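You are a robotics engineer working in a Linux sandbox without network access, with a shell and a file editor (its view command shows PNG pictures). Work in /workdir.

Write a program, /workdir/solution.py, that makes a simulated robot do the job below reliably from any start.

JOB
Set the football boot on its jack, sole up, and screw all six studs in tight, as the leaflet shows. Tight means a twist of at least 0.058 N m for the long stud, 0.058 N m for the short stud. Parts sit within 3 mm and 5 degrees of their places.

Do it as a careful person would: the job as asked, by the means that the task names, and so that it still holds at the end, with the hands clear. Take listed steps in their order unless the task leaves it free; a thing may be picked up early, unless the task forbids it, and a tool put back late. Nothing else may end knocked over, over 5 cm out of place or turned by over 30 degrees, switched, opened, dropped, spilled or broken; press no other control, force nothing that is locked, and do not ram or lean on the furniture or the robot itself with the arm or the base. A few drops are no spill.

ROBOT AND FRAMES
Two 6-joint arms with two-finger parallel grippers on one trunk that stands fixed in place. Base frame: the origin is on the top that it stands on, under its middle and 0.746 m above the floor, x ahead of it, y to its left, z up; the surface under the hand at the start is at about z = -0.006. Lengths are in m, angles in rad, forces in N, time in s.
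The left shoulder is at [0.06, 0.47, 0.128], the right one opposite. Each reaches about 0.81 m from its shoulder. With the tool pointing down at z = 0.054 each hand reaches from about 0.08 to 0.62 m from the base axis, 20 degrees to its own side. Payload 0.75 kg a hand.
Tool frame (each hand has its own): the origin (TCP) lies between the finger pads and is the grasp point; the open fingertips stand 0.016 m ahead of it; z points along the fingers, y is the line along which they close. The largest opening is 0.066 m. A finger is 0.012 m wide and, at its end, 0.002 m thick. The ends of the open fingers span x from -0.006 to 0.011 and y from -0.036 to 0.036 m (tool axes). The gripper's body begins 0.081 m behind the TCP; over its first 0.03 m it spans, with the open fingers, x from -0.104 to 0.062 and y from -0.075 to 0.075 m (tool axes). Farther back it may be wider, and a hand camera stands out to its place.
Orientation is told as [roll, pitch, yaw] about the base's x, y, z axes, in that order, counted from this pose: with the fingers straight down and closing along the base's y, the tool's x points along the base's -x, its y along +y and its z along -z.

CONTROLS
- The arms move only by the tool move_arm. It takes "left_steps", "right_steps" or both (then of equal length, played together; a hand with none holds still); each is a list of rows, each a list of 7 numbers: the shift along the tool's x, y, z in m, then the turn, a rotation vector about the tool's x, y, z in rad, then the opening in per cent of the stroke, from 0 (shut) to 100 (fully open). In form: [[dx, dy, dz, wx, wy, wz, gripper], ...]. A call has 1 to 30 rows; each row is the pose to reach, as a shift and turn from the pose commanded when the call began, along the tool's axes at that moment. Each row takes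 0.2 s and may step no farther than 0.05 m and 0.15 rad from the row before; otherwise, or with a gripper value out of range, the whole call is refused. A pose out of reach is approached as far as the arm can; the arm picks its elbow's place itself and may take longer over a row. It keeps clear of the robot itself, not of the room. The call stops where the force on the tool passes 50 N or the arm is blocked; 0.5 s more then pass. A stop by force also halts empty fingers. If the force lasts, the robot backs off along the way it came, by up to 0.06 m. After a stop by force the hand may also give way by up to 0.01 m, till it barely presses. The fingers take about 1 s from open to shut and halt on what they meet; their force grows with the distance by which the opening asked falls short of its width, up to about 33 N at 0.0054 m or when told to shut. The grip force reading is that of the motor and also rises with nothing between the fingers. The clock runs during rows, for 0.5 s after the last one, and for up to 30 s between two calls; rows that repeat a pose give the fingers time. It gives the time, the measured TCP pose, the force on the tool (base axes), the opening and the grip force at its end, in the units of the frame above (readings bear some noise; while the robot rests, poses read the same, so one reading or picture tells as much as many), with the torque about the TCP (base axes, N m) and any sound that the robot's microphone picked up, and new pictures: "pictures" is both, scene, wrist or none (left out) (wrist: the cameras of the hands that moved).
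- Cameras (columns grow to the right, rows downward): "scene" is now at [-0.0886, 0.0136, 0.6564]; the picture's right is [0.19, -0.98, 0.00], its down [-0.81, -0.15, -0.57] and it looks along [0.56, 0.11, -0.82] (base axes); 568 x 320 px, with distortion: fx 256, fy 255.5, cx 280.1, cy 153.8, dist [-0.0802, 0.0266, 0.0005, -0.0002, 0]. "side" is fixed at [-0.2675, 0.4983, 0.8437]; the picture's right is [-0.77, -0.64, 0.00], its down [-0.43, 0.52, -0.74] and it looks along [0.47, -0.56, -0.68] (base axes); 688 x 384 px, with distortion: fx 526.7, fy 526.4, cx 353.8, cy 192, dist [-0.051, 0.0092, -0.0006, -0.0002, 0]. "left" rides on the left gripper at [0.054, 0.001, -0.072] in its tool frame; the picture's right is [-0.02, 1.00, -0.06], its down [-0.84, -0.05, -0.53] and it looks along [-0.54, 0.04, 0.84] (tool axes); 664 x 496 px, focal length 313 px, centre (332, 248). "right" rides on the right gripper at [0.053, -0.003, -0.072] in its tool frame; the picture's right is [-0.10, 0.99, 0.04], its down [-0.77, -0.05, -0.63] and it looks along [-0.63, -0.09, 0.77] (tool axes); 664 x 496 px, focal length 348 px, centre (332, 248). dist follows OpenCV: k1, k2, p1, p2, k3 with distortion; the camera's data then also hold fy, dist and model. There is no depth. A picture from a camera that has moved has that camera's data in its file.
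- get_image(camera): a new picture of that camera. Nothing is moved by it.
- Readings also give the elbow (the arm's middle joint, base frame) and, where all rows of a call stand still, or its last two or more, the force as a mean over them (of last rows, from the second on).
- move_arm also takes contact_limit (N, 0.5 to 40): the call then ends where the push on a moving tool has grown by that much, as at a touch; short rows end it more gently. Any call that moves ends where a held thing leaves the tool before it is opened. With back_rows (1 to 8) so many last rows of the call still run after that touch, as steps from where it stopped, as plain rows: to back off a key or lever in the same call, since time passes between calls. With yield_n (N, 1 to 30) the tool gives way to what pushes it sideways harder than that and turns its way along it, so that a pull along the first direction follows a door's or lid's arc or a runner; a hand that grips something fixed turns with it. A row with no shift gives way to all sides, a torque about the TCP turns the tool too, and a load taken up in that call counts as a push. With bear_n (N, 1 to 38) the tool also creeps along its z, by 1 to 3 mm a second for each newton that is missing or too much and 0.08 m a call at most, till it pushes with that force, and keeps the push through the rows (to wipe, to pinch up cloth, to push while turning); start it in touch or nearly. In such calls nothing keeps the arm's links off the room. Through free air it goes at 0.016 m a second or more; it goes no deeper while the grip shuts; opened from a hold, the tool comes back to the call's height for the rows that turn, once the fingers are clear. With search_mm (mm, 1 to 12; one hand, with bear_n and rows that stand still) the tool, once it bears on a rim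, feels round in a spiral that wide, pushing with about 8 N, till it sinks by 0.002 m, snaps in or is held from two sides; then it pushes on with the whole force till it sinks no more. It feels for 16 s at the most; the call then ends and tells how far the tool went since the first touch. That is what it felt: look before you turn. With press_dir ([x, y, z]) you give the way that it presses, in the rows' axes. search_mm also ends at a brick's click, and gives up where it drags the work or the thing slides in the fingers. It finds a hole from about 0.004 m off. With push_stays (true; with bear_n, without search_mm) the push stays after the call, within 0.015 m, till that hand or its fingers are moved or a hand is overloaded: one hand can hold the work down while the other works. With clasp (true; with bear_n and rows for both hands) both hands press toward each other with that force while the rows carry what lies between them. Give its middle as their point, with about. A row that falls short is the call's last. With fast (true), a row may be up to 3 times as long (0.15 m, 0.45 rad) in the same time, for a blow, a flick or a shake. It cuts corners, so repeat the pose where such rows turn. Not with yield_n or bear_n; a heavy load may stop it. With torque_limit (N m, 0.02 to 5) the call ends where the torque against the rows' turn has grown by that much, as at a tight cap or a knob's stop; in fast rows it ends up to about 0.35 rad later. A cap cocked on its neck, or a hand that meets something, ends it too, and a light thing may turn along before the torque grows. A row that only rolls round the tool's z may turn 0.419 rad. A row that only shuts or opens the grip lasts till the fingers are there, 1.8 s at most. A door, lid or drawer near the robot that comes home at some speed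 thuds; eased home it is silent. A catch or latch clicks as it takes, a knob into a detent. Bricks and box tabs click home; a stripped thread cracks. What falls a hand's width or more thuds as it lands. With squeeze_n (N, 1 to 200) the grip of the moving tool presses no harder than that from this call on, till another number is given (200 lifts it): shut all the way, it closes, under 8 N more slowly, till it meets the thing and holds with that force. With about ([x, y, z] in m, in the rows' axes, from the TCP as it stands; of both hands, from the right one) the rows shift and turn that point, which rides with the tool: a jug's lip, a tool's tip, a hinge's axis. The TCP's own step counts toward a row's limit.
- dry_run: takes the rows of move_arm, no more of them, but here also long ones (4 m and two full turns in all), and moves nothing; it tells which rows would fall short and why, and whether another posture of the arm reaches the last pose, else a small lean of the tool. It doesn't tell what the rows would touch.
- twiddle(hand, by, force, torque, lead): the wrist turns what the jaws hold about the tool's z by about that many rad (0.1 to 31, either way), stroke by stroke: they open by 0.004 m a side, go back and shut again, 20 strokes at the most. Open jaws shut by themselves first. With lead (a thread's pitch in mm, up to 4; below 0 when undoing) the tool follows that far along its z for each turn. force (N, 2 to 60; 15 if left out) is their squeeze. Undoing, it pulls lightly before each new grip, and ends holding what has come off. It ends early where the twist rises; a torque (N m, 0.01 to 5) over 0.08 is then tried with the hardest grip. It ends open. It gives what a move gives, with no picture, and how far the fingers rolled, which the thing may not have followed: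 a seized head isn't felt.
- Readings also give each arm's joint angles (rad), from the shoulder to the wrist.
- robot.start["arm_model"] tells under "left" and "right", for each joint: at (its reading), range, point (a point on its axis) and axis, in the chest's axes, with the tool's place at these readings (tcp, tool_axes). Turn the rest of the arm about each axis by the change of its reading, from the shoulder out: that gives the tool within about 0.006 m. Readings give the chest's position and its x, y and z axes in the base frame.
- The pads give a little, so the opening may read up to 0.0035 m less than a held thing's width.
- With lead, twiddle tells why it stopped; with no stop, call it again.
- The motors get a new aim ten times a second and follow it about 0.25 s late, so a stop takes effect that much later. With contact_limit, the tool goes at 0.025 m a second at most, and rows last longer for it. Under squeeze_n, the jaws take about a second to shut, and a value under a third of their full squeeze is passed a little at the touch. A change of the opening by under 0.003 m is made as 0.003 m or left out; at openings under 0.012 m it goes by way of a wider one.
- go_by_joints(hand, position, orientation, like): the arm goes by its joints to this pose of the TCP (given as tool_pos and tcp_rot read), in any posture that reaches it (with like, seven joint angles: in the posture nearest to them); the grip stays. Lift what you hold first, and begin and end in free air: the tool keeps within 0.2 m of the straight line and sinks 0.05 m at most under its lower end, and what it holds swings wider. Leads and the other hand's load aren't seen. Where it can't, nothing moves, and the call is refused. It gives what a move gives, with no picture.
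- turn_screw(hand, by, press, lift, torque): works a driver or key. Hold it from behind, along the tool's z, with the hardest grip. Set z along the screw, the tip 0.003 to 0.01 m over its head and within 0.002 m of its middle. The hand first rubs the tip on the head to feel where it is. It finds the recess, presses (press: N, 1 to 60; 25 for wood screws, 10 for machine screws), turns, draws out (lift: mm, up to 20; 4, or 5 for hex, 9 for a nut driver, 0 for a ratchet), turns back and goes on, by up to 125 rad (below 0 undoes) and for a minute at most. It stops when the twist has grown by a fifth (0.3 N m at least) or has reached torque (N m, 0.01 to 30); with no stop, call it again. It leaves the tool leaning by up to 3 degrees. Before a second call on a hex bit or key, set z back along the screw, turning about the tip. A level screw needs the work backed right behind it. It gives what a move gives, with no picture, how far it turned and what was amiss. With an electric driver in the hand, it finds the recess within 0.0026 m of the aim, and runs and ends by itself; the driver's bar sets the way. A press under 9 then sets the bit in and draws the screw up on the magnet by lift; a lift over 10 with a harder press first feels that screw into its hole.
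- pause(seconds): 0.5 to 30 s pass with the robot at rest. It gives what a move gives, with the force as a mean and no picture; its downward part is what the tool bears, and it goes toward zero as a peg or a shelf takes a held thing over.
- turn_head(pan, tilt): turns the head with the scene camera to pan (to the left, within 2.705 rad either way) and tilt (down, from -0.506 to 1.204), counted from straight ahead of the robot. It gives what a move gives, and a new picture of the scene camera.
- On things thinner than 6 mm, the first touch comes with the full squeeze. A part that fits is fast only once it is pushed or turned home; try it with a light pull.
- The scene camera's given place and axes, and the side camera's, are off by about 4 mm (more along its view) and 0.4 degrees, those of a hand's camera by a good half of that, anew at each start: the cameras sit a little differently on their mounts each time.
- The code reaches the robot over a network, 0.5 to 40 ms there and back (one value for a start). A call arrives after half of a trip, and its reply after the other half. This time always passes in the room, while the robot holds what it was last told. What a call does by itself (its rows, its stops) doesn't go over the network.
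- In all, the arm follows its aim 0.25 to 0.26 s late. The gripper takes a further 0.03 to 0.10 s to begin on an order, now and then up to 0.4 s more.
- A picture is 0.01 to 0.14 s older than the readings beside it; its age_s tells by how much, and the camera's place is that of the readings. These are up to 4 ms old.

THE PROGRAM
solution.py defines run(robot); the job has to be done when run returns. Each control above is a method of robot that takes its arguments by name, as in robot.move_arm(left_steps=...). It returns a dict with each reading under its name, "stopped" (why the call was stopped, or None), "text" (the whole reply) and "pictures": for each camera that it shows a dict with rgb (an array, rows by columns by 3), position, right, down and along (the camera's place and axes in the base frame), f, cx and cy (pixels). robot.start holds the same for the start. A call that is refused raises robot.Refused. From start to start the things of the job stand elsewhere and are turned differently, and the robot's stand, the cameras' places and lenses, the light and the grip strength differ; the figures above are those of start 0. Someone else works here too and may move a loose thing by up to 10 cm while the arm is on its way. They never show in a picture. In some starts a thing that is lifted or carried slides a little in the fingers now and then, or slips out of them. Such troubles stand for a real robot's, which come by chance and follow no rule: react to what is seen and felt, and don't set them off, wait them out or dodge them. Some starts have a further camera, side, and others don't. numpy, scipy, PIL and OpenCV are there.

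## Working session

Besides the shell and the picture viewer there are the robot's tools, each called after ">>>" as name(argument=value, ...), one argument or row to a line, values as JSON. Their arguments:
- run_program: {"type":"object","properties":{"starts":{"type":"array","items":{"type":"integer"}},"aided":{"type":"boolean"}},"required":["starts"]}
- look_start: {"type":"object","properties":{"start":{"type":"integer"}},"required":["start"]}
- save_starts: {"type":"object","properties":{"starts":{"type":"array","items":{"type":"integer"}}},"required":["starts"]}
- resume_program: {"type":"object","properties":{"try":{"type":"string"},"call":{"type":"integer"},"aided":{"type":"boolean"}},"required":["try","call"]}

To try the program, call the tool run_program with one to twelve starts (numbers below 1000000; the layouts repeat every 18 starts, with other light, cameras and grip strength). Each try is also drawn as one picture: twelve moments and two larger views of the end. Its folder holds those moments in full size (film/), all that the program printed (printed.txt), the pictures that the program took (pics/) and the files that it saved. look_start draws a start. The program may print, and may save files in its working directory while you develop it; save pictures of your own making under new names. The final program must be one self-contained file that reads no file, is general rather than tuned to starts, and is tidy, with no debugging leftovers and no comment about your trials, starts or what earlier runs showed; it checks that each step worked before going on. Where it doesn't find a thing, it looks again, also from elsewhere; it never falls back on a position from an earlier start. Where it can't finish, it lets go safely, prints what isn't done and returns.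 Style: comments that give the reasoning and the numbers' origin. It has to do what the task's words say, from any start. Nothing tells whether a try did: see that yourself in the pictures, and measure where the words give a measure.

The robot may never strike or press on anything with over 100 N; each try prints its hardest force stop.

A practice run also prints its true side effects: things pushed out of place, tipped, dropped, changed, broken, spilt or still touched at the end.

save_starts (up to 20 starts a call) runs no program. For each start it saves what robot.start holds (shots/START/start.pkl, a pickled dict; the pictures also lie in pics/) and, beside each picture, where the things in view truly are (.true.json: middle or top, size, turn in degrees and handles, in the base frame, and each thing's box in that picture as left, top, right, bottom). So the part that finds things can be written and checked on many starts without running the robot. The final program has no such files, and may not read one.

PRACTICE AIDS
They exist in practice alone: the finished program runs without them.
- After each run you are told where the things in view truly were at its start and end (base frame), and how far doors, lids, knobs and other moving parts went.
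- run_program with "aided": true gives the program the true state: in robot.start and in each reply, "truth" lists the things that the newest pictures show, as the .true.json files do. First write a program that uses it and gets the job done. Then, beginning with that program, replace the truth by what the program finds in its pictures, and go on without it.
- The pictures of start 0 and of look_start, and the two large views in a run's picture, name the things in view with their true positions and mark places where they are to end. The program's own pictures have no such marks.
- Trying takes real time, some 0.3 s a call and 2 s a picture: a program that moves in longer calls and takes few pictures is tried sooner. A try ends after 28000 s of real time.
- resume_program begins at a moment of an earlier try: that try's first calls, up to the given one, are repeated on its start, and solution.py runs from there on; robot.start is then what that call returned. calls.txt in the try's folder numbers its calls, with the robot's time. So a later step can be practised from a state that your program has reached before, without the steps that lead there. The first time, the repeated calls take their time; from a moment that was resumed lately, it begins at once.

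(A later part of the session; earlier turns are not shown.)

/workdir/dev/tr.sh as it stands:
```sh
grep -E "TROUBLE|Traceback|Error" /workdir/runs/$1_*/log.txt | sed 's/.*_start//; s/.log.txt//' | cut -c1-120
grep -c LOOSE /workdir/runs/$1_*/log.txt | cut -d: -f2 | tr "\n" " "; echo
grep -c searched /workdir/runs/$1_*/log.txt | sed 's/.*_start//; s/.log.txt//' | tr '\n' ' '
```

>>> run_program(
  starts=[210,211,212,213,214,215,216,217,218,219,220,221],
)

```text
start 210: the program ran to its end; ended at 1486 s after 890 calls; force stops 0; side effects: none; picture: runs/060_start210/film.png
truly, at the start (base frame, m): football boot middle [0.208, 0.14, 0.034], turned -138.0 degrees; long stud middle [0.213, -0.081, 0.002], turned 7.0 degrees; long stud middle [0.369, -0.038, 0.002], turned 11.0 degrees; short stud middle [0.281, -0.045, 0.011], turned -5.0 degrees; short stud middle [0.27, 0.007, 0.011], turned -150.0 degrees; short stud middle [0.38, -0.176, 0.002], turned -93.0 degrees; short stud middle [0.188, -0.14, 0.002], turned -96.0 degrees; leaflet middle [0.529, 0.081, 0.127], turned -71.0 degrees
truly, at the end (base frame, m): football boot middle [0.263, -0.014, 0.064], turned -83.0 degrees; long stud middle [0.276, 0.051, 0.11], turned 132.0 degrees; long stud middle [0.243, 0.046, 0.11], turned 132.0 degrees; short stud middle [0.248, -0.032, 0.107], turned -27.0 degrees; short stud middle [0.29, -0.071, 0.107], turned -134.0 degrees; short stud middle [0.287, -0.027, 0.107], turned 114.0 degrees; short stud middle [0.25, -0.076, 0.107], turned 105.0 degrees
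Done: the boot sits on its jack and all six studs are tight.

start 211: the program ran to its end; ended at 1357 s after 872 calls; force stops 0; side effects: none; picture: runs/060_start211/film.png
truly, at the start (base frame, m): football boot middle [0.363, 0.158, 0.034], turned -167.0 degrees; long stud middle [0.28, 0.068, 0.002], turned -93.0 degrees; long stud middle [0.175, 0.052, 0.002], turned -126.0 degrees; short stud middle [0.333, -0.101, 0.002], turned 142.0 degrees; short stud middle [0.117, -0.195, 0.002], turned -161.0 degrees; short stud middle [0.396, -0.045, 0.002], turned -58.0 degrees; short stud middle [0.388, 0.037, 0.002], turned -30.0 degrees; leaflet middle [0.537, -0.117, 0.128], turned -99.0 degrees
truly, at the end (base frame, m): football boot middle [0.255, -0.033, 0.065], turned -105.0 degrees; long stud middle [0.259, 0.031, 0.11], turned 19.0 degrees; long stud middle [0.291, 0.023, 0.11], turned 20.0 degrees; short stud middle [0.273, -0.054, 0.108], turned 126.0 degrees; short stud middle [0.258, -0.095, 0.107], turned 114.0 degrees; short stud middle [0.22, -0.085, 0.107], turned 158.0 degrees; short stud middle [0.234, -0.043, 0.108], turned 66.0 degrees
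Done: the boot sits on its jack and all six studs are tight.

start 212: the program ran to its end; ended at 1523 s after 943 calls; force stops 0; side effects: none; picture: runs/060_start212/film.png
truly, at the start (base frame, m): football boot middle [0.236, 0.244, 0.035], turned 175.0 degrees; long stud middle [0.315, -0.022, 0.003], turned 5.0 degrees; long stud middle [0.193, -0.117, 0.003], turned 5.0 degrees; short stud middle [0.254, -0.109, 0.003], turned -33.0 degrees; short stud middle [0.373, -0.169, 0.003], turned -127.0 degrees; short stud middle [0.175, -0.014, 0.003], turned 121.0 degrees; short stud middle [0.269, 0.1, 0.003], turned 44.0 degrees; leaflet middle [0.524, -0.055, 0.128], turned -95.0 degrees
truly, at the end (base frame, m): football boot middle [0.239, -0.001, 0.066], turned -97.0 degrees; long stud middle [0.234, 0.065, 0.113], turned 25.0 degrees; long stud middle [0.268, 0.061, 0.113], turned 113.0 degrees; short stud middle [0.259, -0.019, 0.11], turned 104.0 degrees; short stud middle [0.209, -0.058, 0.11], turned 176.0 degrees; short stud middle [0.218, -0.014, 0.11], turned 86.0 degrees; short stud middle [0.25, -0.063, 0.11], turned 105.0 degrees
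Done: the boot sits on its jack and all six studs are tight.

start 213: the program ran to its end; ended at 1388 s after 857 calls; force stops 0; side effects: none; picture: runs/060_start213/film.png
truly, at the start (base frame, m): football boot middle [0.155, 0.234, 0.038], turned -175.0 degrees; long stud middle [0.184, -0.168, 0.006], turned -51.0 degrees; long stud middle [0.414, -0.069, 0.006], turned 37.0 degrees; short stud middle [0.228, -0.29, 0.006], turned 100.0 degrees; short stud middle [0.269, 0.0, 0.016], turned -180.0 degrees; short stud middle [0.336, 0.09, 0.006], turned -157.0 degrees; short stud middle [0.221, -0.112, 0.006], turned 48.0 degrees; leaflet middle [0.532, 0.055, 0.131], turned -84.0 degrees
truly, at the end (base frame, m): football boot middle [0.247, 0.025, 0.069], turned -83.0 degrees; long stud middle [0.227, 0.086, 0.115], turned 116.0 degrees; long stud middle [0.26, 0.091, 0.115], turned 67.0 degrees; short stud middle [0.233, -0.038, 0.112], turned -154.0 degrees; short stud middle [0.231, 0.007, 0.113], turned -88.0 degrees; short stud middle [0.271, 0.012, 0.113], turned -54.0 degrees; short stud middle [0.274, -0.033, 0.112], turned 61.0 degrees
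Done: the boot sits on its jack and all six studs are tight.

start 214: the program ran to its end; ended at 1280 s after 805 calls; force stops 1, the hardest at 50 N; side effects: none; picture: runs/060_start214/film.png
truly, at the start (base frame, m): football boot middle [0.265, 0.266, 0.036], turned -132.0 degrees; long stud middle [0.223, 0.044, 0.005], turned -34.0 degrees; long stud middle [0.171, -0.087, 0.005], turned 53.0 degrees; short stud middle [0.434, -0.138, 0.005], turned -119.0 degrees; short stud middle [0.276, 0.085, 0.014], turned 164.0 degrees; short stud middle [0.421, 0.127, 0.005], turned -69.0 degrees; short stud middle [0.33, -0.224, 0.005], turned 38.0 degrees; leaflet middle [0.605, 0.098, 0.13], turned -87.0 degrees
truly, at the end (base frame, m): football boot middle [0.291, 0.079, 0.066], turned -88.0 degrees; long stud middle [0.309, 0.142, 0.111], turned -11.0 degrees; long stud middle [0.276, 0.141, 0.111], turned 9.0 degrees; short stud middle [0.312, 0.021, 0.108], turned 175.0 degrees; short stud middle [0.313, 0.065, 0.109], turned -56.0 degrees; short stud middle [0.274, 0.063, 0.109], turned 157.0 degrees; short stud middle [0.272, 0.02, 0.108], turned 128.0 degrees
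Done: the boot sits on its jack and all six studs are tight.

start 215: the program ran to its end; ended at 1309 s after 818 calls; force stops 0; side effects: none; picture: runs/060_start215/film.png
truly, at the start (base frame, m): football boot middle [0.173, 0.209, 0.033], turned -134.0 degrees; long stud middle [0.094, -0.102, 0.001], turned 89.0 degrees; long stud middle [0.127, -0.245, 0.001], turned -179.0 degrees; short stud middle [0.372, 0.034, 0.001], turned 112.0 degrees; short stud middle [0.091, -0.159, 0.001], turned -101.0 degrees; short stud middle [0.163, 0.009, 0.001], turned 109.0 degrees; short stud middle [0.161, -0.268, 0.001], turned -127.0 degrees
truly, at the end (base frame, m): football boot middle [0.242, 0.015, 0.064], turned -100.0 degrees; long stud middle [0.274, 0.075, 0.11], turned -29.0 degrees; long stud middle [0.24, 0.081, 0.11], turned -7.0 degrees; short stud middle [0.262, -0.004, 0.108], turned -139.0 degrees; short stud middle [0.251, -0.047, 0.108], turned 94.0 degrees; short stud middle [0.222, 0.003, 0.108], turned 174.0 degrees; short stud middle [0.211, -0.041, 0.107], turned -5.0 degrees
Done: the boot sits on its jack and all six studs are tight.

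start 216: the program ran to its end; ended at 1434 s after 936 calls; force stops 0; side effects: none; picture: runs/060_start216/film.png
truly, at the start (base frame, m): football boot middle [0.278, 0.18, 0.034], turned -162.0 degrees; long stud middle [0.246, -0.271, 0.002], turned -180.0 degrees; long stud middle [0.353, -0.266, 0.002], turned 103.0 degrees; short stud middle [0.303, 0.022, 0.011], turned 146.0 degrees; short stud middle [0.208, -0.091, 0.002], turned 4.0 degrees; short stud middle [0.258, -0.304, 0.002], turned -148.0 degrees; short stud middle [0.328, -0.309, 0.002], turned -128.0 degrees; leaflet middle [0.494, -0.037, 0.127], turned -77.0 degrees
truly, at the end (base frame, m): football boot middle [0.263, -0.015, 0.065], turned -78.0 degrees; long stud middle [0.237, 0.045, 0.112], turned -92.0 degrees; long stud middle [0.27, 0.052, 0.112], turned -85.0 degrees; short stud middle [0.248, -0.034, 0.109], turned -40.0 degrees; short stud middle [0.255, -0.079, 0.109], turned -89.0 degrees; short stud middle [0.295, -0.07, 0.109], turned 60.0 degrees; short stud middle [0.289, -0.026, 0.109], turned -45.0 degrees
Done: the boot sits on its jack and all six studs are tight.

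start 217: the program ran to its end; ended at 1302 s after 863 calls; force stops 0; side effects: none; picture: runs/060_start217/film.png
truly, at the start (base frame, m): football boot middle [0.365, 0.205, 0.028], turned 166.0 degrees; long stud middle [0.23, -0.145, -0.003], turned 159.0 degrees; long stud middle [0.444, 0.109, -0.003], turned 175.0 degrees; short stud middle [0.306, 0.016, 0.007], turned 74.0 degrees; short stud middle [0.21, -0.217, -0.003], turned 19.0 degrees; short stud middle [0.223, -0.004, -0.003], turned -59.0 degrees; short stud middle [0.475, 0.043, -0.003], turned 160.0 degrees; leaflet middle [0.605, 0.038, 0.123], turned -91.0 degrees
truly, at the end (base frame, m): football boot middle [0.328, 0.041, 0.058], turned -91.0 degrees; long stud middle [0.317, 0.102, 0.102], turned -143.0 degrees; long stud middle [0.349, 0.101, 0.102], turned 63.0 degrees; short stud middle [0.349, 0.026, 0.099], turned 62.0 degrees; short stud middle [0.344, -0.017, 0.099], turned -35.0 degrees; short stud middle [0.305, -0.016, 0.099], turned -170.0 degrees; short stud middle [0.31, 0.027, 0.099], turned -174.0 degrees
Done: the boot sits on its jack and all six studs are tight.

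start 218: the program ran to its end; ended at 1461 s after 918 calls; force stops 0; side effects: none; picture: runs/060_start218/film.png
truly, at the start (base frame, m): football boot middle [0.244, 0.239, 0.035], turned 150.0 degrees; long stud middle [0.143, 0.042, 0.003], turned 59.0 degrees; long stud middle [0.261, -0.28, 0.003], turned 76.0 degrees; short stud middle [0.107, -0.066, 0.003], turned -162.0 degrees; short stud middle [0.322, -0.028, 0.003], turned 168.0 degrees; short stud middle [0.294, -0.166, 0.003], turned 3.0 degrees; short stud middle [0.144, -0.25, 0.003], turned 143.0 degrees; leaflet middle [0.486, -0.096, 0.128], turned -107.0 degrees
truly, at the end (base frame, m): football boot middle [0.246, 0.004, 0.065], turned -105.0 degrees; long stud middle [0.249, 0.067, 0.11], turned -123.0 degrees; long stud middle [0.282, 0.059, 0.11], turned -151.0 degrees; short stud middle [0.225, -0.007, 0.107], turned 73.0 degrees; short stud middle [0.263, -0.017, 0.108], turned -146.0 degrees; short stud middle [0.249, -0.058, 0.107], turned -159.0 degrees; short stud middle [0.21, -0.048, 0.107], turned -138.0 degrees
Done: the boot sits on its jack and all six studs are tight.

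start 219: the program ran to its end; ended at 1323 s after 854 calls; force stops 0; side effects: none; picture: runs/060_start219/film.png
truly, at the start (base frame, m): football boot middle [0.241, 0.068, 0.035], turned -172.0 degrees; long stud middle [0.208, -0.017, 0.004], turned 18.0 degrees; long stud middle [0.294, -0.23, 0.004], turned 125.0 degrees; short stud middle [0.348, -0.078, 0.004], turned -94.0 degrees; short stud middle [0.35, -0.211, 0.004], turned -153.0 degrees; short stud middle [0.343, -0.126, 0.004], turned -113.0 degrees; short stud middle [0.125, -0.242, 0.004], turned 139.0 degrees; leaflet middle [0.551, -0.174, 0.129], turned -99.0 degrees
truly, at the end (base frame, m): football boot middle [0.262, -0.094, 0.065], turned -106.0 degrees; long stud middle [0.299, -0.04, 0.11], turned 23.0 degrees; long stud middle [0.268, -0.031, 0.11], turned -86.0 degrees; short stud middle [0.241, -0.104, 0.108], turned -96.0 degrees; short stud middle [0.226, -0.144, 0.107], turned -90.0 degrees; short stud middle [0.279, -0.115, 0.107], turned 167.0 degrees; short stud middle [0.264, -0.155, 0.107], turned 59.0 degrees; leaflet middle [0.551, -0.174, 0.129], turned -99.0 degrees
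Done: the boot sits on its jack and all six studs are tight.

start 220: the program ran to its end; ended at 1156 s after 731 calls; force stops 0; side effects: none; picture: runs/060_start220/film.png
truly, at the start (base frame, m): football boot middle [0.157, 0.244, 0.038], turned -111.0 degrees; long stud middle [0.299, 0.052, 0.004], turned 135.0 degrees; long stud middle [0.34, -0.04, 0.004], turned -82.0 degrees; short stud middle [0.153, 0.032, 0.004], turned 70.0 degrees; short stud middle [0.384, -0.156, 0.004], turned -48.0 degrees; short stud middle [0.298, 0.141, 0.004], turned -5.0 degrees; short stud middle [0.253, -0.081, 0.004], turned -77.0 degrees; leaflet middle [0.503, 0.044, 0.129], turned -76.0 degrees
truly, at the end (base frame, m): football boot middle [0.227, 0.027, 0.069], turned -83.0 degrees; long stud middle [0.206, 0.09, 0.117], turned -122.0 degrees; long stud middle [0.241, 0.095, 0.117], turned -84.0 degrees; short stud middle [0.252, 0.014, 0.114], turned -79.0 degrees; short stud middle [0.213, -0.037, 0.114], turned 27.0 degrees; short stud middle [0.211, 0.009, 0.114], turned -115.0 degrees; short stud middle [0.254, -0.032, 0.114], turned -90.0 degrees
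Done: the boot sits on its jack and all six studs are tight.

start 221: the program ran to its end; ended at 1765 s after 589 calls; force stops 0; side effects: none; picture: runs/060_start221/film.png
truly, at the start (base frame, m): football boot middle [0.266, 0.287, 0.04], turned -173.0 degrees; long stud middle [0.381, 0.026, 0.007], turned 169.0 degrees; long stud middle [0.19, 0.123, 0.017], turned 66.0 degrees; short stud middle [0.126, -0.032, 0.007], turned 146.0 degrees; short stud middle [0.265, 0.103, 0.017], turned 157.0 degrees; short stud middle [0.16, -0.157, 0.007], turned -97.0 degrees; short stud middle [0.208, 0.093, 0.017], turned -9.0 degrees
truly, at the end (base frame, m): football boot middle [0.221, 0.074, 0.072], turned -82.0 degrees; long stud middle [0.381, 0.026, 0.007], turned 169.0 degrees; long stud middle [0.116, 0.236, 0.007], turned -150.0 degrees; short stud middle [0.207, 0.01, 0.116], turned 34.0 degrees; short stud middle [0.256, 0.024, 0.017], turned 171.0 degrees; short stud middle [0.249, 0.015, 0.116], turned 21.0 degrees; short stud middle [0.246, 0.061, 0.117], turned 108.0 degrees
Not done, because no short stud lies within reach: the boot is on its jack, and 3 studs are not tight.
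```

```bash
cd /workdir; bash dev/tr.sh 060; echo; for d in runs/060_*; do echo -n "$d "; grep TIGHT $d/log.txt | awk '{printf "%s ", $NF}'; echo; done
```

```text
210: 219  444 TROUBLE the sole is not to be seen where it should be
210: 226  451 TROUBLE the short stud does not stand in its socket
213: 215  436 TROUBLE the sole is not to be seen where it should be
216: 525  765 TROUBLE a short stud no longer lies as it was seen
218: 153  318 TROUBLE a short stud no longer lies as it was seen
218: 792 1168 TROUBLE a long stud no longer lies as it was seen
219: 167  322 TROUBLE the right arm was stopped in row 7 (right hand): the held thing left the tool; the commanded pose 
219: 171  331 TROUBLE the right arm cannot go straight from here
221: 532  973 TROUBLE no short stud lies within reach
221: 540 1129 TROUBLE no short stud lies within reach
221: 548 1282 TROUBLE no short stud lies within reach
221: 556 1420 TROUBLE no short stud lies within reach
221: 564 1552 TROUBLE no short stud lies within reach
221: 572 1689 TROUBLE no short stud lies within reach
221: 580 1827 TROUBLE no short stud lies within reach
221: 588 1957 TROUBLE no short stud lies within reach
0 2 0 0 1 0 0 0 0 0 0 0 
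210:1 211:1 212:1 213:1 214:1 215:1 216:1 217:2 218:1 219:1 220:1 221:1 
runs/060_start210 5.165 5.165 5.180 5.180 5.172 5.169 
runs/060_start211 6.045 6.044 6.045 6.081 6.041 6.025 
runs/060_start212 6.179 6.175 6.159 6.162 6.219 6.228 
runs/060_start213 5.289 5.262 5.276 5.273 5.301 5.243 
runs/060_start214 5.143 5.134 5.262 5.134 5.353 5.135 
runs/060_start215 6.608 6.613 6.602 6.594 6.601 6.558 
runs/060_start216 6.617 6.670 6.697 6.664 6.683 6.696 
runs/060_start217 5.954 5.972 5.955 5.953 5.986 5.938 
runs/060_start218 5.892 5.891 5.882 5.877 5.898 5.884 
runs/060_start219 5.702 5.725 5.723 5.728 5.719 5.722 
runs/060_start220 4.737 4.739 4.735 4.695 4.730 4.741 
runs/060_start221 4.820 4.802 4.807 
```

View /workdir/runs/060_start221/film.png

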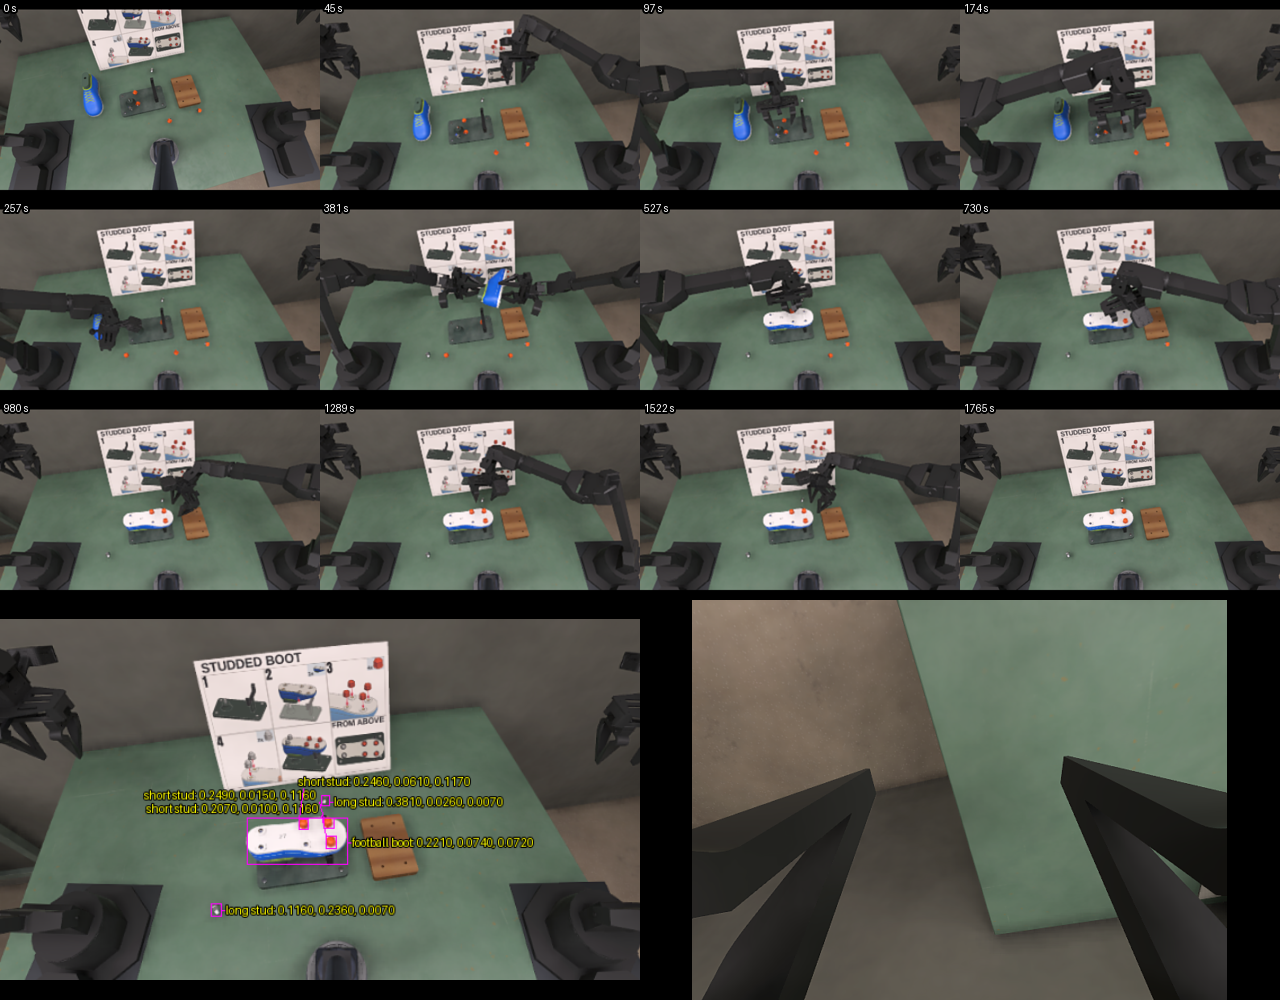

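```bash
cd /workdir && cat dev/l.sh; bash dev/l.sh 060_start221 0 135 170; cat src/84_fetch.py
```

```text
#!/bin/bash
# l.sh run from to [width]
awk -v a=$2 -v b=$3 '$1>=a && $1<=b' /workdir/runs/$1/log.txt | sed 's/^ *\([0-9]*\) *[0-9]* /\1 /; s/ \+/ /g; s/ sag.*//; s/! move_arm//; s/the right tool went since the first touch/went/' | grep -v " step \| regrip " | cut -c1-${4:-150}
36 inspect 15 short 1.682 [214.71 94.37 19.88] est y-8 t89 | truth None 0.531
38 inspect 16 long 1.259 [194.83 124.71 19.88] est y38 t89 | truth None 0.540
40 inspect 17 long 1.268 [387.94 28.99 9.96] est y169 t89 | truth None 0.554
44 inspect 18 short 1.377 [ 168.05 -157.01 9.96] est y-95 t89 | truth None 0.389
47 inspect 19 long 0.389 [280.36 85.07 19.88] est y-169 t89 | truth None 0.092
49 inspect 20 short 1.536 [131.87 -30.92 9.96] est y146 t89 | truth None 0.594
51 inspect 21 long 0.347 [232.38 121.6 19.88] est y121 t89 | truth None 0.012
54 inspect 22 long 0.564 [ 494.03 -130.73 9.96] est y98 t89 | truth None 0.053
56 inspect 23 long 0.437 [ 487.93 -127.58 11.77] est y101 t48 | truth None 0.020
56 checkpoint 56 surveyed
78 inspect 33 short 1.400 [260.38 26.72 19.88] est y168 t89 | truth None 0.607
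82 pick 34 left short 1.551 [-0. -0.54 -0.24] [ -1.56 -1.16 -24.49] 1.502 est y-7 t89 | truth None
85 gripped [ 0.27 -0.62 0.24] 0.019
95 inspect 35 short 1.499 [118.91 164.35 9.96] est y-150 t89 | truth None 0.439
98 pick 36 left long 1.026 [-0.19 -0.25 -0.33] [ -2.54 -3.57 -23.08] 1.186 est y40 t89 | truth None
101 gripped [-0.51 0.08 -0.01] 0.014
111 inspect 37 long 1.197 [120.52 237.73 9.96] est y-150 t89 | truth None 0.466
115 pick 38 right short 1.459 [0.31 0.55 0.08] [ -1.48 5.82 -14.42] 1.406 est y146 t89 | truth None
122 gripped [-0.59 -0.01 -0.74] 0.015
132 inspect 39 short 1.735 [120.6 -84.73 9.96] est y-60 t89 | truth None 0.724
132 checkpoint 132 cleared
135 boot 0.883 0.015 [0. 0. 1.]
# ------------------------------------------------ finding and fetching studs

KINDS = ["short"] * 4 + ["long"] * 2        # for each socket, in the leaflet's order
ASTRIDE = 0.027                             # the opening round a stud: 5 mm to spare on each side
PUSHING = 0.006                             # makes the two tips one square pusher
HOVER = 0.025
CATCH = 0.25                                # the turn with which the thread takes hold


def make_out(views, place, bench):
    """The stud that best explains these pictures of a place, with its fit and lead."""
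    found, pixel = [], views[0].project(place)
    for ground in np.unique(bench.ground(place + ring(0.012))):
        for kind in DOME:
            stud = Stud(kind, shift(views[0].on_level(pixel, ground + FLAT * bench.mm)), bench.mm)
            fit, lead = stud.fit_resting(views, ground)
            if colour_kind(views[0], stud.place) == kind:
                found += [(stud, fit, lead)] if bench.ground(stud.place) == ground else []
                break
    stud, fit, lead = max(found, key=itemgetter(1), default=(stud, 0, 0))
    # One picture cannot tell on which side of a step it lies.
    return stud, fit, lead if len(found) <= len(views) else 0


def inspect(shop, place):
    """Look closely at a place, from more sides while in doubt; tells if a stud was found."""
    bench, arm = shop.bench, shop.nearest_arm(place)
    views, toward = [], -UP
    for _ in range(3):
        view = shop.look_at(arm, place + ring(0.012, 0.008, 8), (0.13, 0.3), 0.9, toward)
        for known in shop.studs:
            known.hide_in(view, 1)
        if not views:
            place = next((spot for spot in likely_places([view], bench, Solids(shop.things()))
                          if length(spot - place) < 0.02), place)
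        views.append(view)
        # Studs fit by 0.9 to 1.7; corners of other things by under 0.8, and in one view only.
        stud, fit, lead = make_out(views, place, bench)
        note("inspect", view.no, stud.kind, fit, stud.place * 1e3, stud, lead)
        if fit < 0.45 or (fit > 0.9 and lead > 0.15):
            break
        place, toward = stud.place, 0.7 * rot_z(2.1) @ unit((place - view.eye) * [1, 1, 0]) - UP
    found = fit > 0.73 and all(length(stud.place - known.place) > 0.012 for known in shop.studs)
    shop.studs += [stud] if found else []
    return found


def wide_views(shop):
    """Fresh pictures of the whole table: from the head, and from a hand over each part."""
    for arm in shop.arms:
        arm.park()
    views = [shop.overview()]
    for y in (0.22, 0.03, -0.14, -0.32):
        for x in (0.16, 0.36):
            place = np.array([x, y, shop.bench.table + 0.02]) + RANDOM.uniform(-0.03, 0.03, 3) * [1, 1, 0]
            # Looking aslant toward the jack also shows what lies under the boot.
            toward = RANDOM.uniform(0, 0.7) * unit(shop.bench.jack[:3, 3] - place) - UP
            views.append(shop.look_at(shop.nearest_arm(place), place + ring(0.05, 0, 8), (0.3, 0.42),
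                                      0.9, toward))
    return views


def search(shop, places):
    """Inspect these places in turn till all studs are known, or a few were in vain."""
    limit = len(shop.blanks) + 3 + shop.setbacks
    for place in places:
        if len(shop.studs) == len(KINDS) or len(shop.blanks) == limit:
            break
        if all(length(place - stud.place) > 0.012 for stud in shop.studs):
            try:
                found = inspect(shop, place)
            except Trouble:         # no hand gets there for now
                found = False
            shop.blanks += [] if found else [place]


def survey(shop, views):
    """Search the likeliest places in these pictures; each look in vain moves one down the list."""
    for view, known in itertools.product(views, shop.studs):
        known.hide_in(view, 3)
    places = likely_places(views, shop.bench, Solids(shop.furniture()))
    ranks = [rank * 4 ** count_near(place, shop.blanks) for rank, place in enumerate(places, 1)]
    search(shop, [places[k] for k in np.argsort(ranks)])


def find_missing(shop):
    search(shop, shop.leads[::-1])
    shop.leads = []
    if len(shop.studs) < len(KINDS):
        survey(shop, wide_views(shop))


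def pinch(frame, axes, opening):
    """The tool pose, in a stud's frame, that has it as deep between the fingers as the ground
    lets it: the fingertips stay 1 mm above what the stud lies on."""
    grip = pose(axes) @ shift([-0.003, 0, -0.0105])
    tool = frame @ grip
    tips = carry(tool, np.vstack([finger_points(opening, sign)[:6] for sign in (1, -1)]))
    too_low = frame[2, 3] - (FLAT - 1.2) * MM - tips[:, 2].min()
    return backed(grip, max(0, too_low) / max(0.3, -tool[2, 2]))


def side_grip(frame, slant, lean=0.0, flip=0.0):
    """A pinch across the hexagon, the fingers `slant` off the stem's direction and leaning
    sideways by `lean`. Unless it is flipped, the camera is on the dome's side."""
    sine, cosine = math.sin(slant), math.cos(slant)
    axes = rot_z(lean) @ axes_from([0, -sine, -cosine], [0, -cosine, sine]) @ rot_z(flip)
    return pinch(frame, axes, ASTRIDE)


def pick_effort(arm, tool, solids, opening=ASTRIDE):
    """What it costs to come down to this pose and shut the fingers: more for each side on which
    they would touch something if they came 3 mm off."""
    hand = np.vstack([hand_balls(opening), hand_balls(min(opening, 2 * FLAT * MM))])
    cost = arm.effort([raised(tool, by) for by in (0, HOVER / 2, HOVER)], solids, padded(hand, 0.04))
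    if cost < math.inf:
        roomy = moved_balls(tool, padded(hand, 0.09))
        cost += sum(0.7 * np.any(solids.distance(roomy[:, :3] + aside) < roomy[:, 3])
                    for aside in ring(3 * MM, MM, 8))
    return cost


def stud_in(shop, socket, spin):
    """The pose of a stud whose tip is just at a socket's mouth."""
    mouth = shop.boot @ shift(SOCKETS[socket] * shop.bench.mm)
    return mouth @ pose(rot_y(math.pi) @ rot_z(spin), TIP * shop.bench.mm * UP)


def peeking(tool):
    """Up and back from a socket, so that the camera sees it over the held stud."""
    return shift(0.024 * UP - 0.027 * unit(tool[:3, 2] * [1, 1, 0])) @ tool


def best_spin(shop, arm, socket, grip, solids, room=0.12):
    """The cost and the side from which a stud in this grip is best brought to a socket."""
    balls, choices = padded(hand_balls(ASTRIDE), room), []
    for spin in np.radians(np.arange(0, 360, 12)):
        tool, turned = (stud_in(shop, socket, spin - by) @ grip for by in (0, CATCH))
        choices.append((arm.effort([tool, turned, raised(tool, HOVER), peeking(tool)], solids, balls),
                        spin))
    return min(choices)


def direct_plans(shop, stud, sockets):
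    """Rows of cost, stud, arm, grip and socket: the ways to take it straight to a socket."""
    solids, plans = Solids(shop.things(but=stud)), []
    for arm, slant in itertools.product(shop.arms, np.radians([30, 40, 47, 55, 63, 72, 80])):
        grips = [(3 * abs(lean), side_grip(stud.frame, slant, lean)) for lean in (0, -0.2, 0.2)]
        cost, grip = min(((extra + pick_effort(arm, stud.frame @ grip, solids), grip)
                          for extra, grip in grips), key=itemgetter(0))
        if cost < math.inf:
            # About 55 degrees shares the turn out well and lets the camera see the stud's tilt.
            # After a setback, chance has a say, so that a way that failed is not just repeated.
            cost += 2 * abs(slant - 0.96) + 0.3 * shop.setbacks * RANDOM.uniform()
            plans += [(cost + best_spin(shop, arm, socket, grip, solids)[0], stud, arm, grip, socket)
                      for socket in sockets]
    return plans


def any_grips(frame):
    """Rows of extra cost, grip and opening, for merely moving a stud."""
    upright = angle_between(frame[:3, 2], UP)
    grips = [(abs(slant - upright) + 3 * abs(lean), side_grip(frame, slant, lean, flip), ASTRIDE)
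             for slant in np.radians(np.arange(30, 151, 15)) for lean in (0, -0.2, 0.2)
             for flip in (0, math.pi)]
    if abs(upright - math.pi / 2) < 0.2:
        # End to end, for a stud that lies along an edge.
        grips += [(1 + abs(lean), pinch(frame, rot_z(lean) @ axes_from([0, -1, 0], [way, 0, 0]), 0.034),
                   0.034) for lean in np.arange(-0.75, 0.8, 0.25) for way in (1, -1)]
    return grips


def pick_stud(shop, stud, arm, grip, opening=ASTRIDE):
    arm.other.park()
    arm.travel(raised(stud.frame @ grip, HOVER), opening)
    view = shop.picture(arm)
    shop.lose(stud)
    shop.misses.append(stud.place)
    fit = stud.find_again(view)
    rival = Stud(stud.kind, stud.frame, stud.mm).fit_resting([view], shop.bench.ground(stud.place))[0]
    frame = stud.frame
    note("pick", view.no, arm.side, stud.kind, fit, (frame[:3, 3] - shop.leads[-1]) * 1e3, (frame @ grip - arm.tool)[:3, 3] * 1e3, rival, stud)
    if fit < max(0.45, rival - 0.3):
        raise Trouble(f"a {stud.kind} stud no longer lies as it was seen")
    arm.line(raised(frame @ grip, 0.004), 0.005)
    miss = arm.settle(frame @ grip, inverse(grip)[:3, 3], 0.8 * MM, MM)
    # In free air it gets to within 3 mm; if not, a finger has come down on something. Where
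    # that keeps happening, a shallower hold has to do.
    width = arm.grip(0) if length(miss) < (3 + 0.5 * count_near(stud.place, shop.misses)) * MM else 0
    note("gripped", miss * 1e3, width)
    if not 0.012 < width < opening - 0.008:
        arm.grip(opening)
        arm.line(raised(arm.tool, HOVER))
        raise Trouble(f"the fingers did not close on the {stud.kind} stud")
    arm.hold(inverse(grip), stud.balls())
    shop.in_hand = stud
    arm.line(raised(arm.tool, HOVER), 0.006)
    del shop.leads[-1], shop.misses[-1]


def free_place(shop, arm, grip, opening):
    """Where a stud in this grip can be laid so that it is easy to fetch later."""
    bench, hand = shop.bench, padded(hand_balls(opening), 0.04)
    solids = Solids(shop.things() + boot_solids(seat_pose(bench), bench.mm))
    places = grid(np.arange(0.12, 0.45, 0.025), np.arange(-0.36, 0.36, 0.025), [0.0]).reshape(-1, 3)
    places[:, 2] = bench.table + FLAT * bench.mm
    around = np.vstack([ring(radius, 0, 12) for radius in (0.01, 0.025, 0.04)])
    places = [place for place in places if solids.distance(place + around).min() > 0.006]
    choices = []
    for count, place in enumerate(sorted(places, key=lambda place: length(place - arm.tool[:3, 3]))):
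        for way in np.radians(np.arange(0, 360, 30)):
            frame = pose(rot_z(way) @ turn([math.pi / 2, 0, 0]), place)
            cost = arm.effort([frame @ grip, raised(frame @ grip, 0.04)], solids, hand)
            if cost < math.inf:
                later = min(max(pick_effort(taker, frame @ side_grip(frame, slant), solids)
                                for slant in (0.82, 1.1)) for taker in shop.arms)
                choices.append((cost + 3 * later + shop.setbacks * RANDOM.uniform(), frame))
        # The longer it has looked, the less choosy it is.
        choice = cheapest(choice for choice in choices if choice[0] < 1.5 + 0.1 * count)
        if choice:
            return choice[0]
    raise Trouble("there is no free place to lay a stud")


def lay_down(shop, arm):
    stud, grip, opening = shop.in_hand, inverse(arm.held), arm.width + 0.012
    # The side that faces away from the hand goes down, a flat if a small lean gives that.
    lean = heading(grip[:3, 2]) + math.pi / 2
    grip = pose(rot_z(np.clip(math.remainder(lean, math.pi / 3), -0.2, 0.2) - lean)) @ grip
    lying = pose(turn([math.pi / 2, 0, 0]))
    grip = max(grip, pinch(lying, grip[:3, :3], opening), key=lambda grip: grip[1, 3])
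    # A hand that had room only beside the plate is held steeper; the stud then lands end first.
    hand = padded(hand_balls(opening), 0.06 + 0.05 * shop.setbacks)
    while np.min(carry(grip, hand[:, :3])[:, 1] - hand[:, 3]) < -FLAT * stud.mm:
        grip = pose(turn([math.copysign(0.05, grip[2, 2]), 0, 0]), [0, 0.7 * MM, 0]) @ grip
    stud.frame = free_place(shop, arm, grip, opening)
    tool = stud.frame @ grip
    arm.travel(raised(tool, HOVER))
    arm.line(raised(tool, 0.004), 0.005)
    arm.settle(tool, arm.held[:3, 3], tries=2)
    arm.grip(opening)
    shop.in_hand = None
    shop.leads.append(stud.place)
    arm.line(raised(arm.tool, 0.04), 0.006)
    find_missing(shop)


def pushes(shop, stud, count):
    """Rows of cost, arm, first and last tool pose, and the stud's new place: ways to push it,
    out of so many random ones in each direction."""
    others, everything = Solids(shop.things(but=stud)), Solids(shop.things())
    balls = padded(hand_balls(PUSHING), 0.06) + [0, 0, 0, 1.2 * MM]
    around = np.vstack([ring(radius, 0, 12) for radius in (0.012, 0.02, 0.03)])
    for way in ring(1):
        track = stud.place + np.outer(np.linspace(0, 0.03, 7), way)
        gaps = others.distance(track)
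        cramped = np.mean(others.distance(track[-1] + around) < 0.004)
        for _ in range(count if gaps.min() > gaps[0] - MM else 0):
            height, aside, lean = RANDOM.uniform([-0.006, -0.003, 0], [0.0045, 0.003, 1.1])
            axes = (turn(lean ** 2 * RANDOM.choice(ring(1))) @ axes_from(-UP, way)
                    @ rot_z(RANDOM.integers(4) * math.pi / 2))
            tool = pose(axes, stud.place + height * UP + aside * np.cross(UP, way))
            start, end = (shift(by * way) @ tool @ shift([-0.003, 0, -0.016]) for by in (-0.02, 0.018))
            cost = 8 * cramped + 100 * (height + abs(aside)) + lean ** 2
            for arm in shop.arms:
                if arm.effort([start] + straight(start, end, 0.005) + [raised(end, HOVER)],
                              others, balls) < math.inf:
                    yield cost + pick_effort(arm, start, everything, PUSHING), arm, start, end, track[-1]


def nudge(shop, stud):
    """Push a stud that the fingers cannot get round into the open, with their tips nearly shut."""
    choice = cheapest(pushes(shop, stud, 160)) or cheapest(pushes(shop, stud, 400))
    if choice is None:
        return False
    arm, start, end, place = choice
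    arm.other.park()
    arm.travel(raised(start, HOVER), PUSHING)
    arm.line(raised(start, 0.004), 0.005)
    arm.settle(start, 0.016 * UP, along=MM)
    shop.lose(stud)
    shop.misses.append(stud.place)
    shop.leads.append(place)
    arm.line(end, 0.003)
    note("nudged", arm.side, (end - start)[:3, 3] * 1e3, (arm.tool - end)[:3, 3] * 1e3, start[:3, 2], stud)
    arm.line(raised(end, HOVER), 0.006)
    find_missing(shop)
    return True


def move_stud(shop, stud):
    """Get a stud that is hard to fetch to where it is easier; tells whether it was reached."""
    solids = Solids(shop.things(but=stud))
    misses = count_near(stud.place, shop.misses)
    cost, arm, *hold = min(
        ((extra + misses * RANDOM.uniform() + pick_effort(arm, stud.frame @ grip, solids, opening),
          arm, grip, opening) for extra, grip, opening in any_grips(stud.frame) for arm in shop.arms),
        key=itemgetter(0))
    # Where the best grip is cramped on most sides, a push comes first; then the two take turns.
    if (cost == math.inf or (misses + (cost > 5)) % 2) and nudge(shop, stud):
        return True
    if cost < math.inf:
        pick_stud(shop, stud, arm, *hold)
        lay_down(shop, arm)
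    return cost < math.inf


def is_handy(shop, stud):
    """Whether it can be taken with ease to any of its sockets once the boot is on the jack."""
    standing, shop.boot = shop.boot, seat_pose(shop.bench)
    sockets = {socket for socket, kind in enumerate(KINDS) if kind == stud.kind}
    reached = {plan[-1] for plan in direct_plans(shop, stud, sockets) if plan[0] < 2.5}
    shop.boot = standing
    return reached == sockets
```

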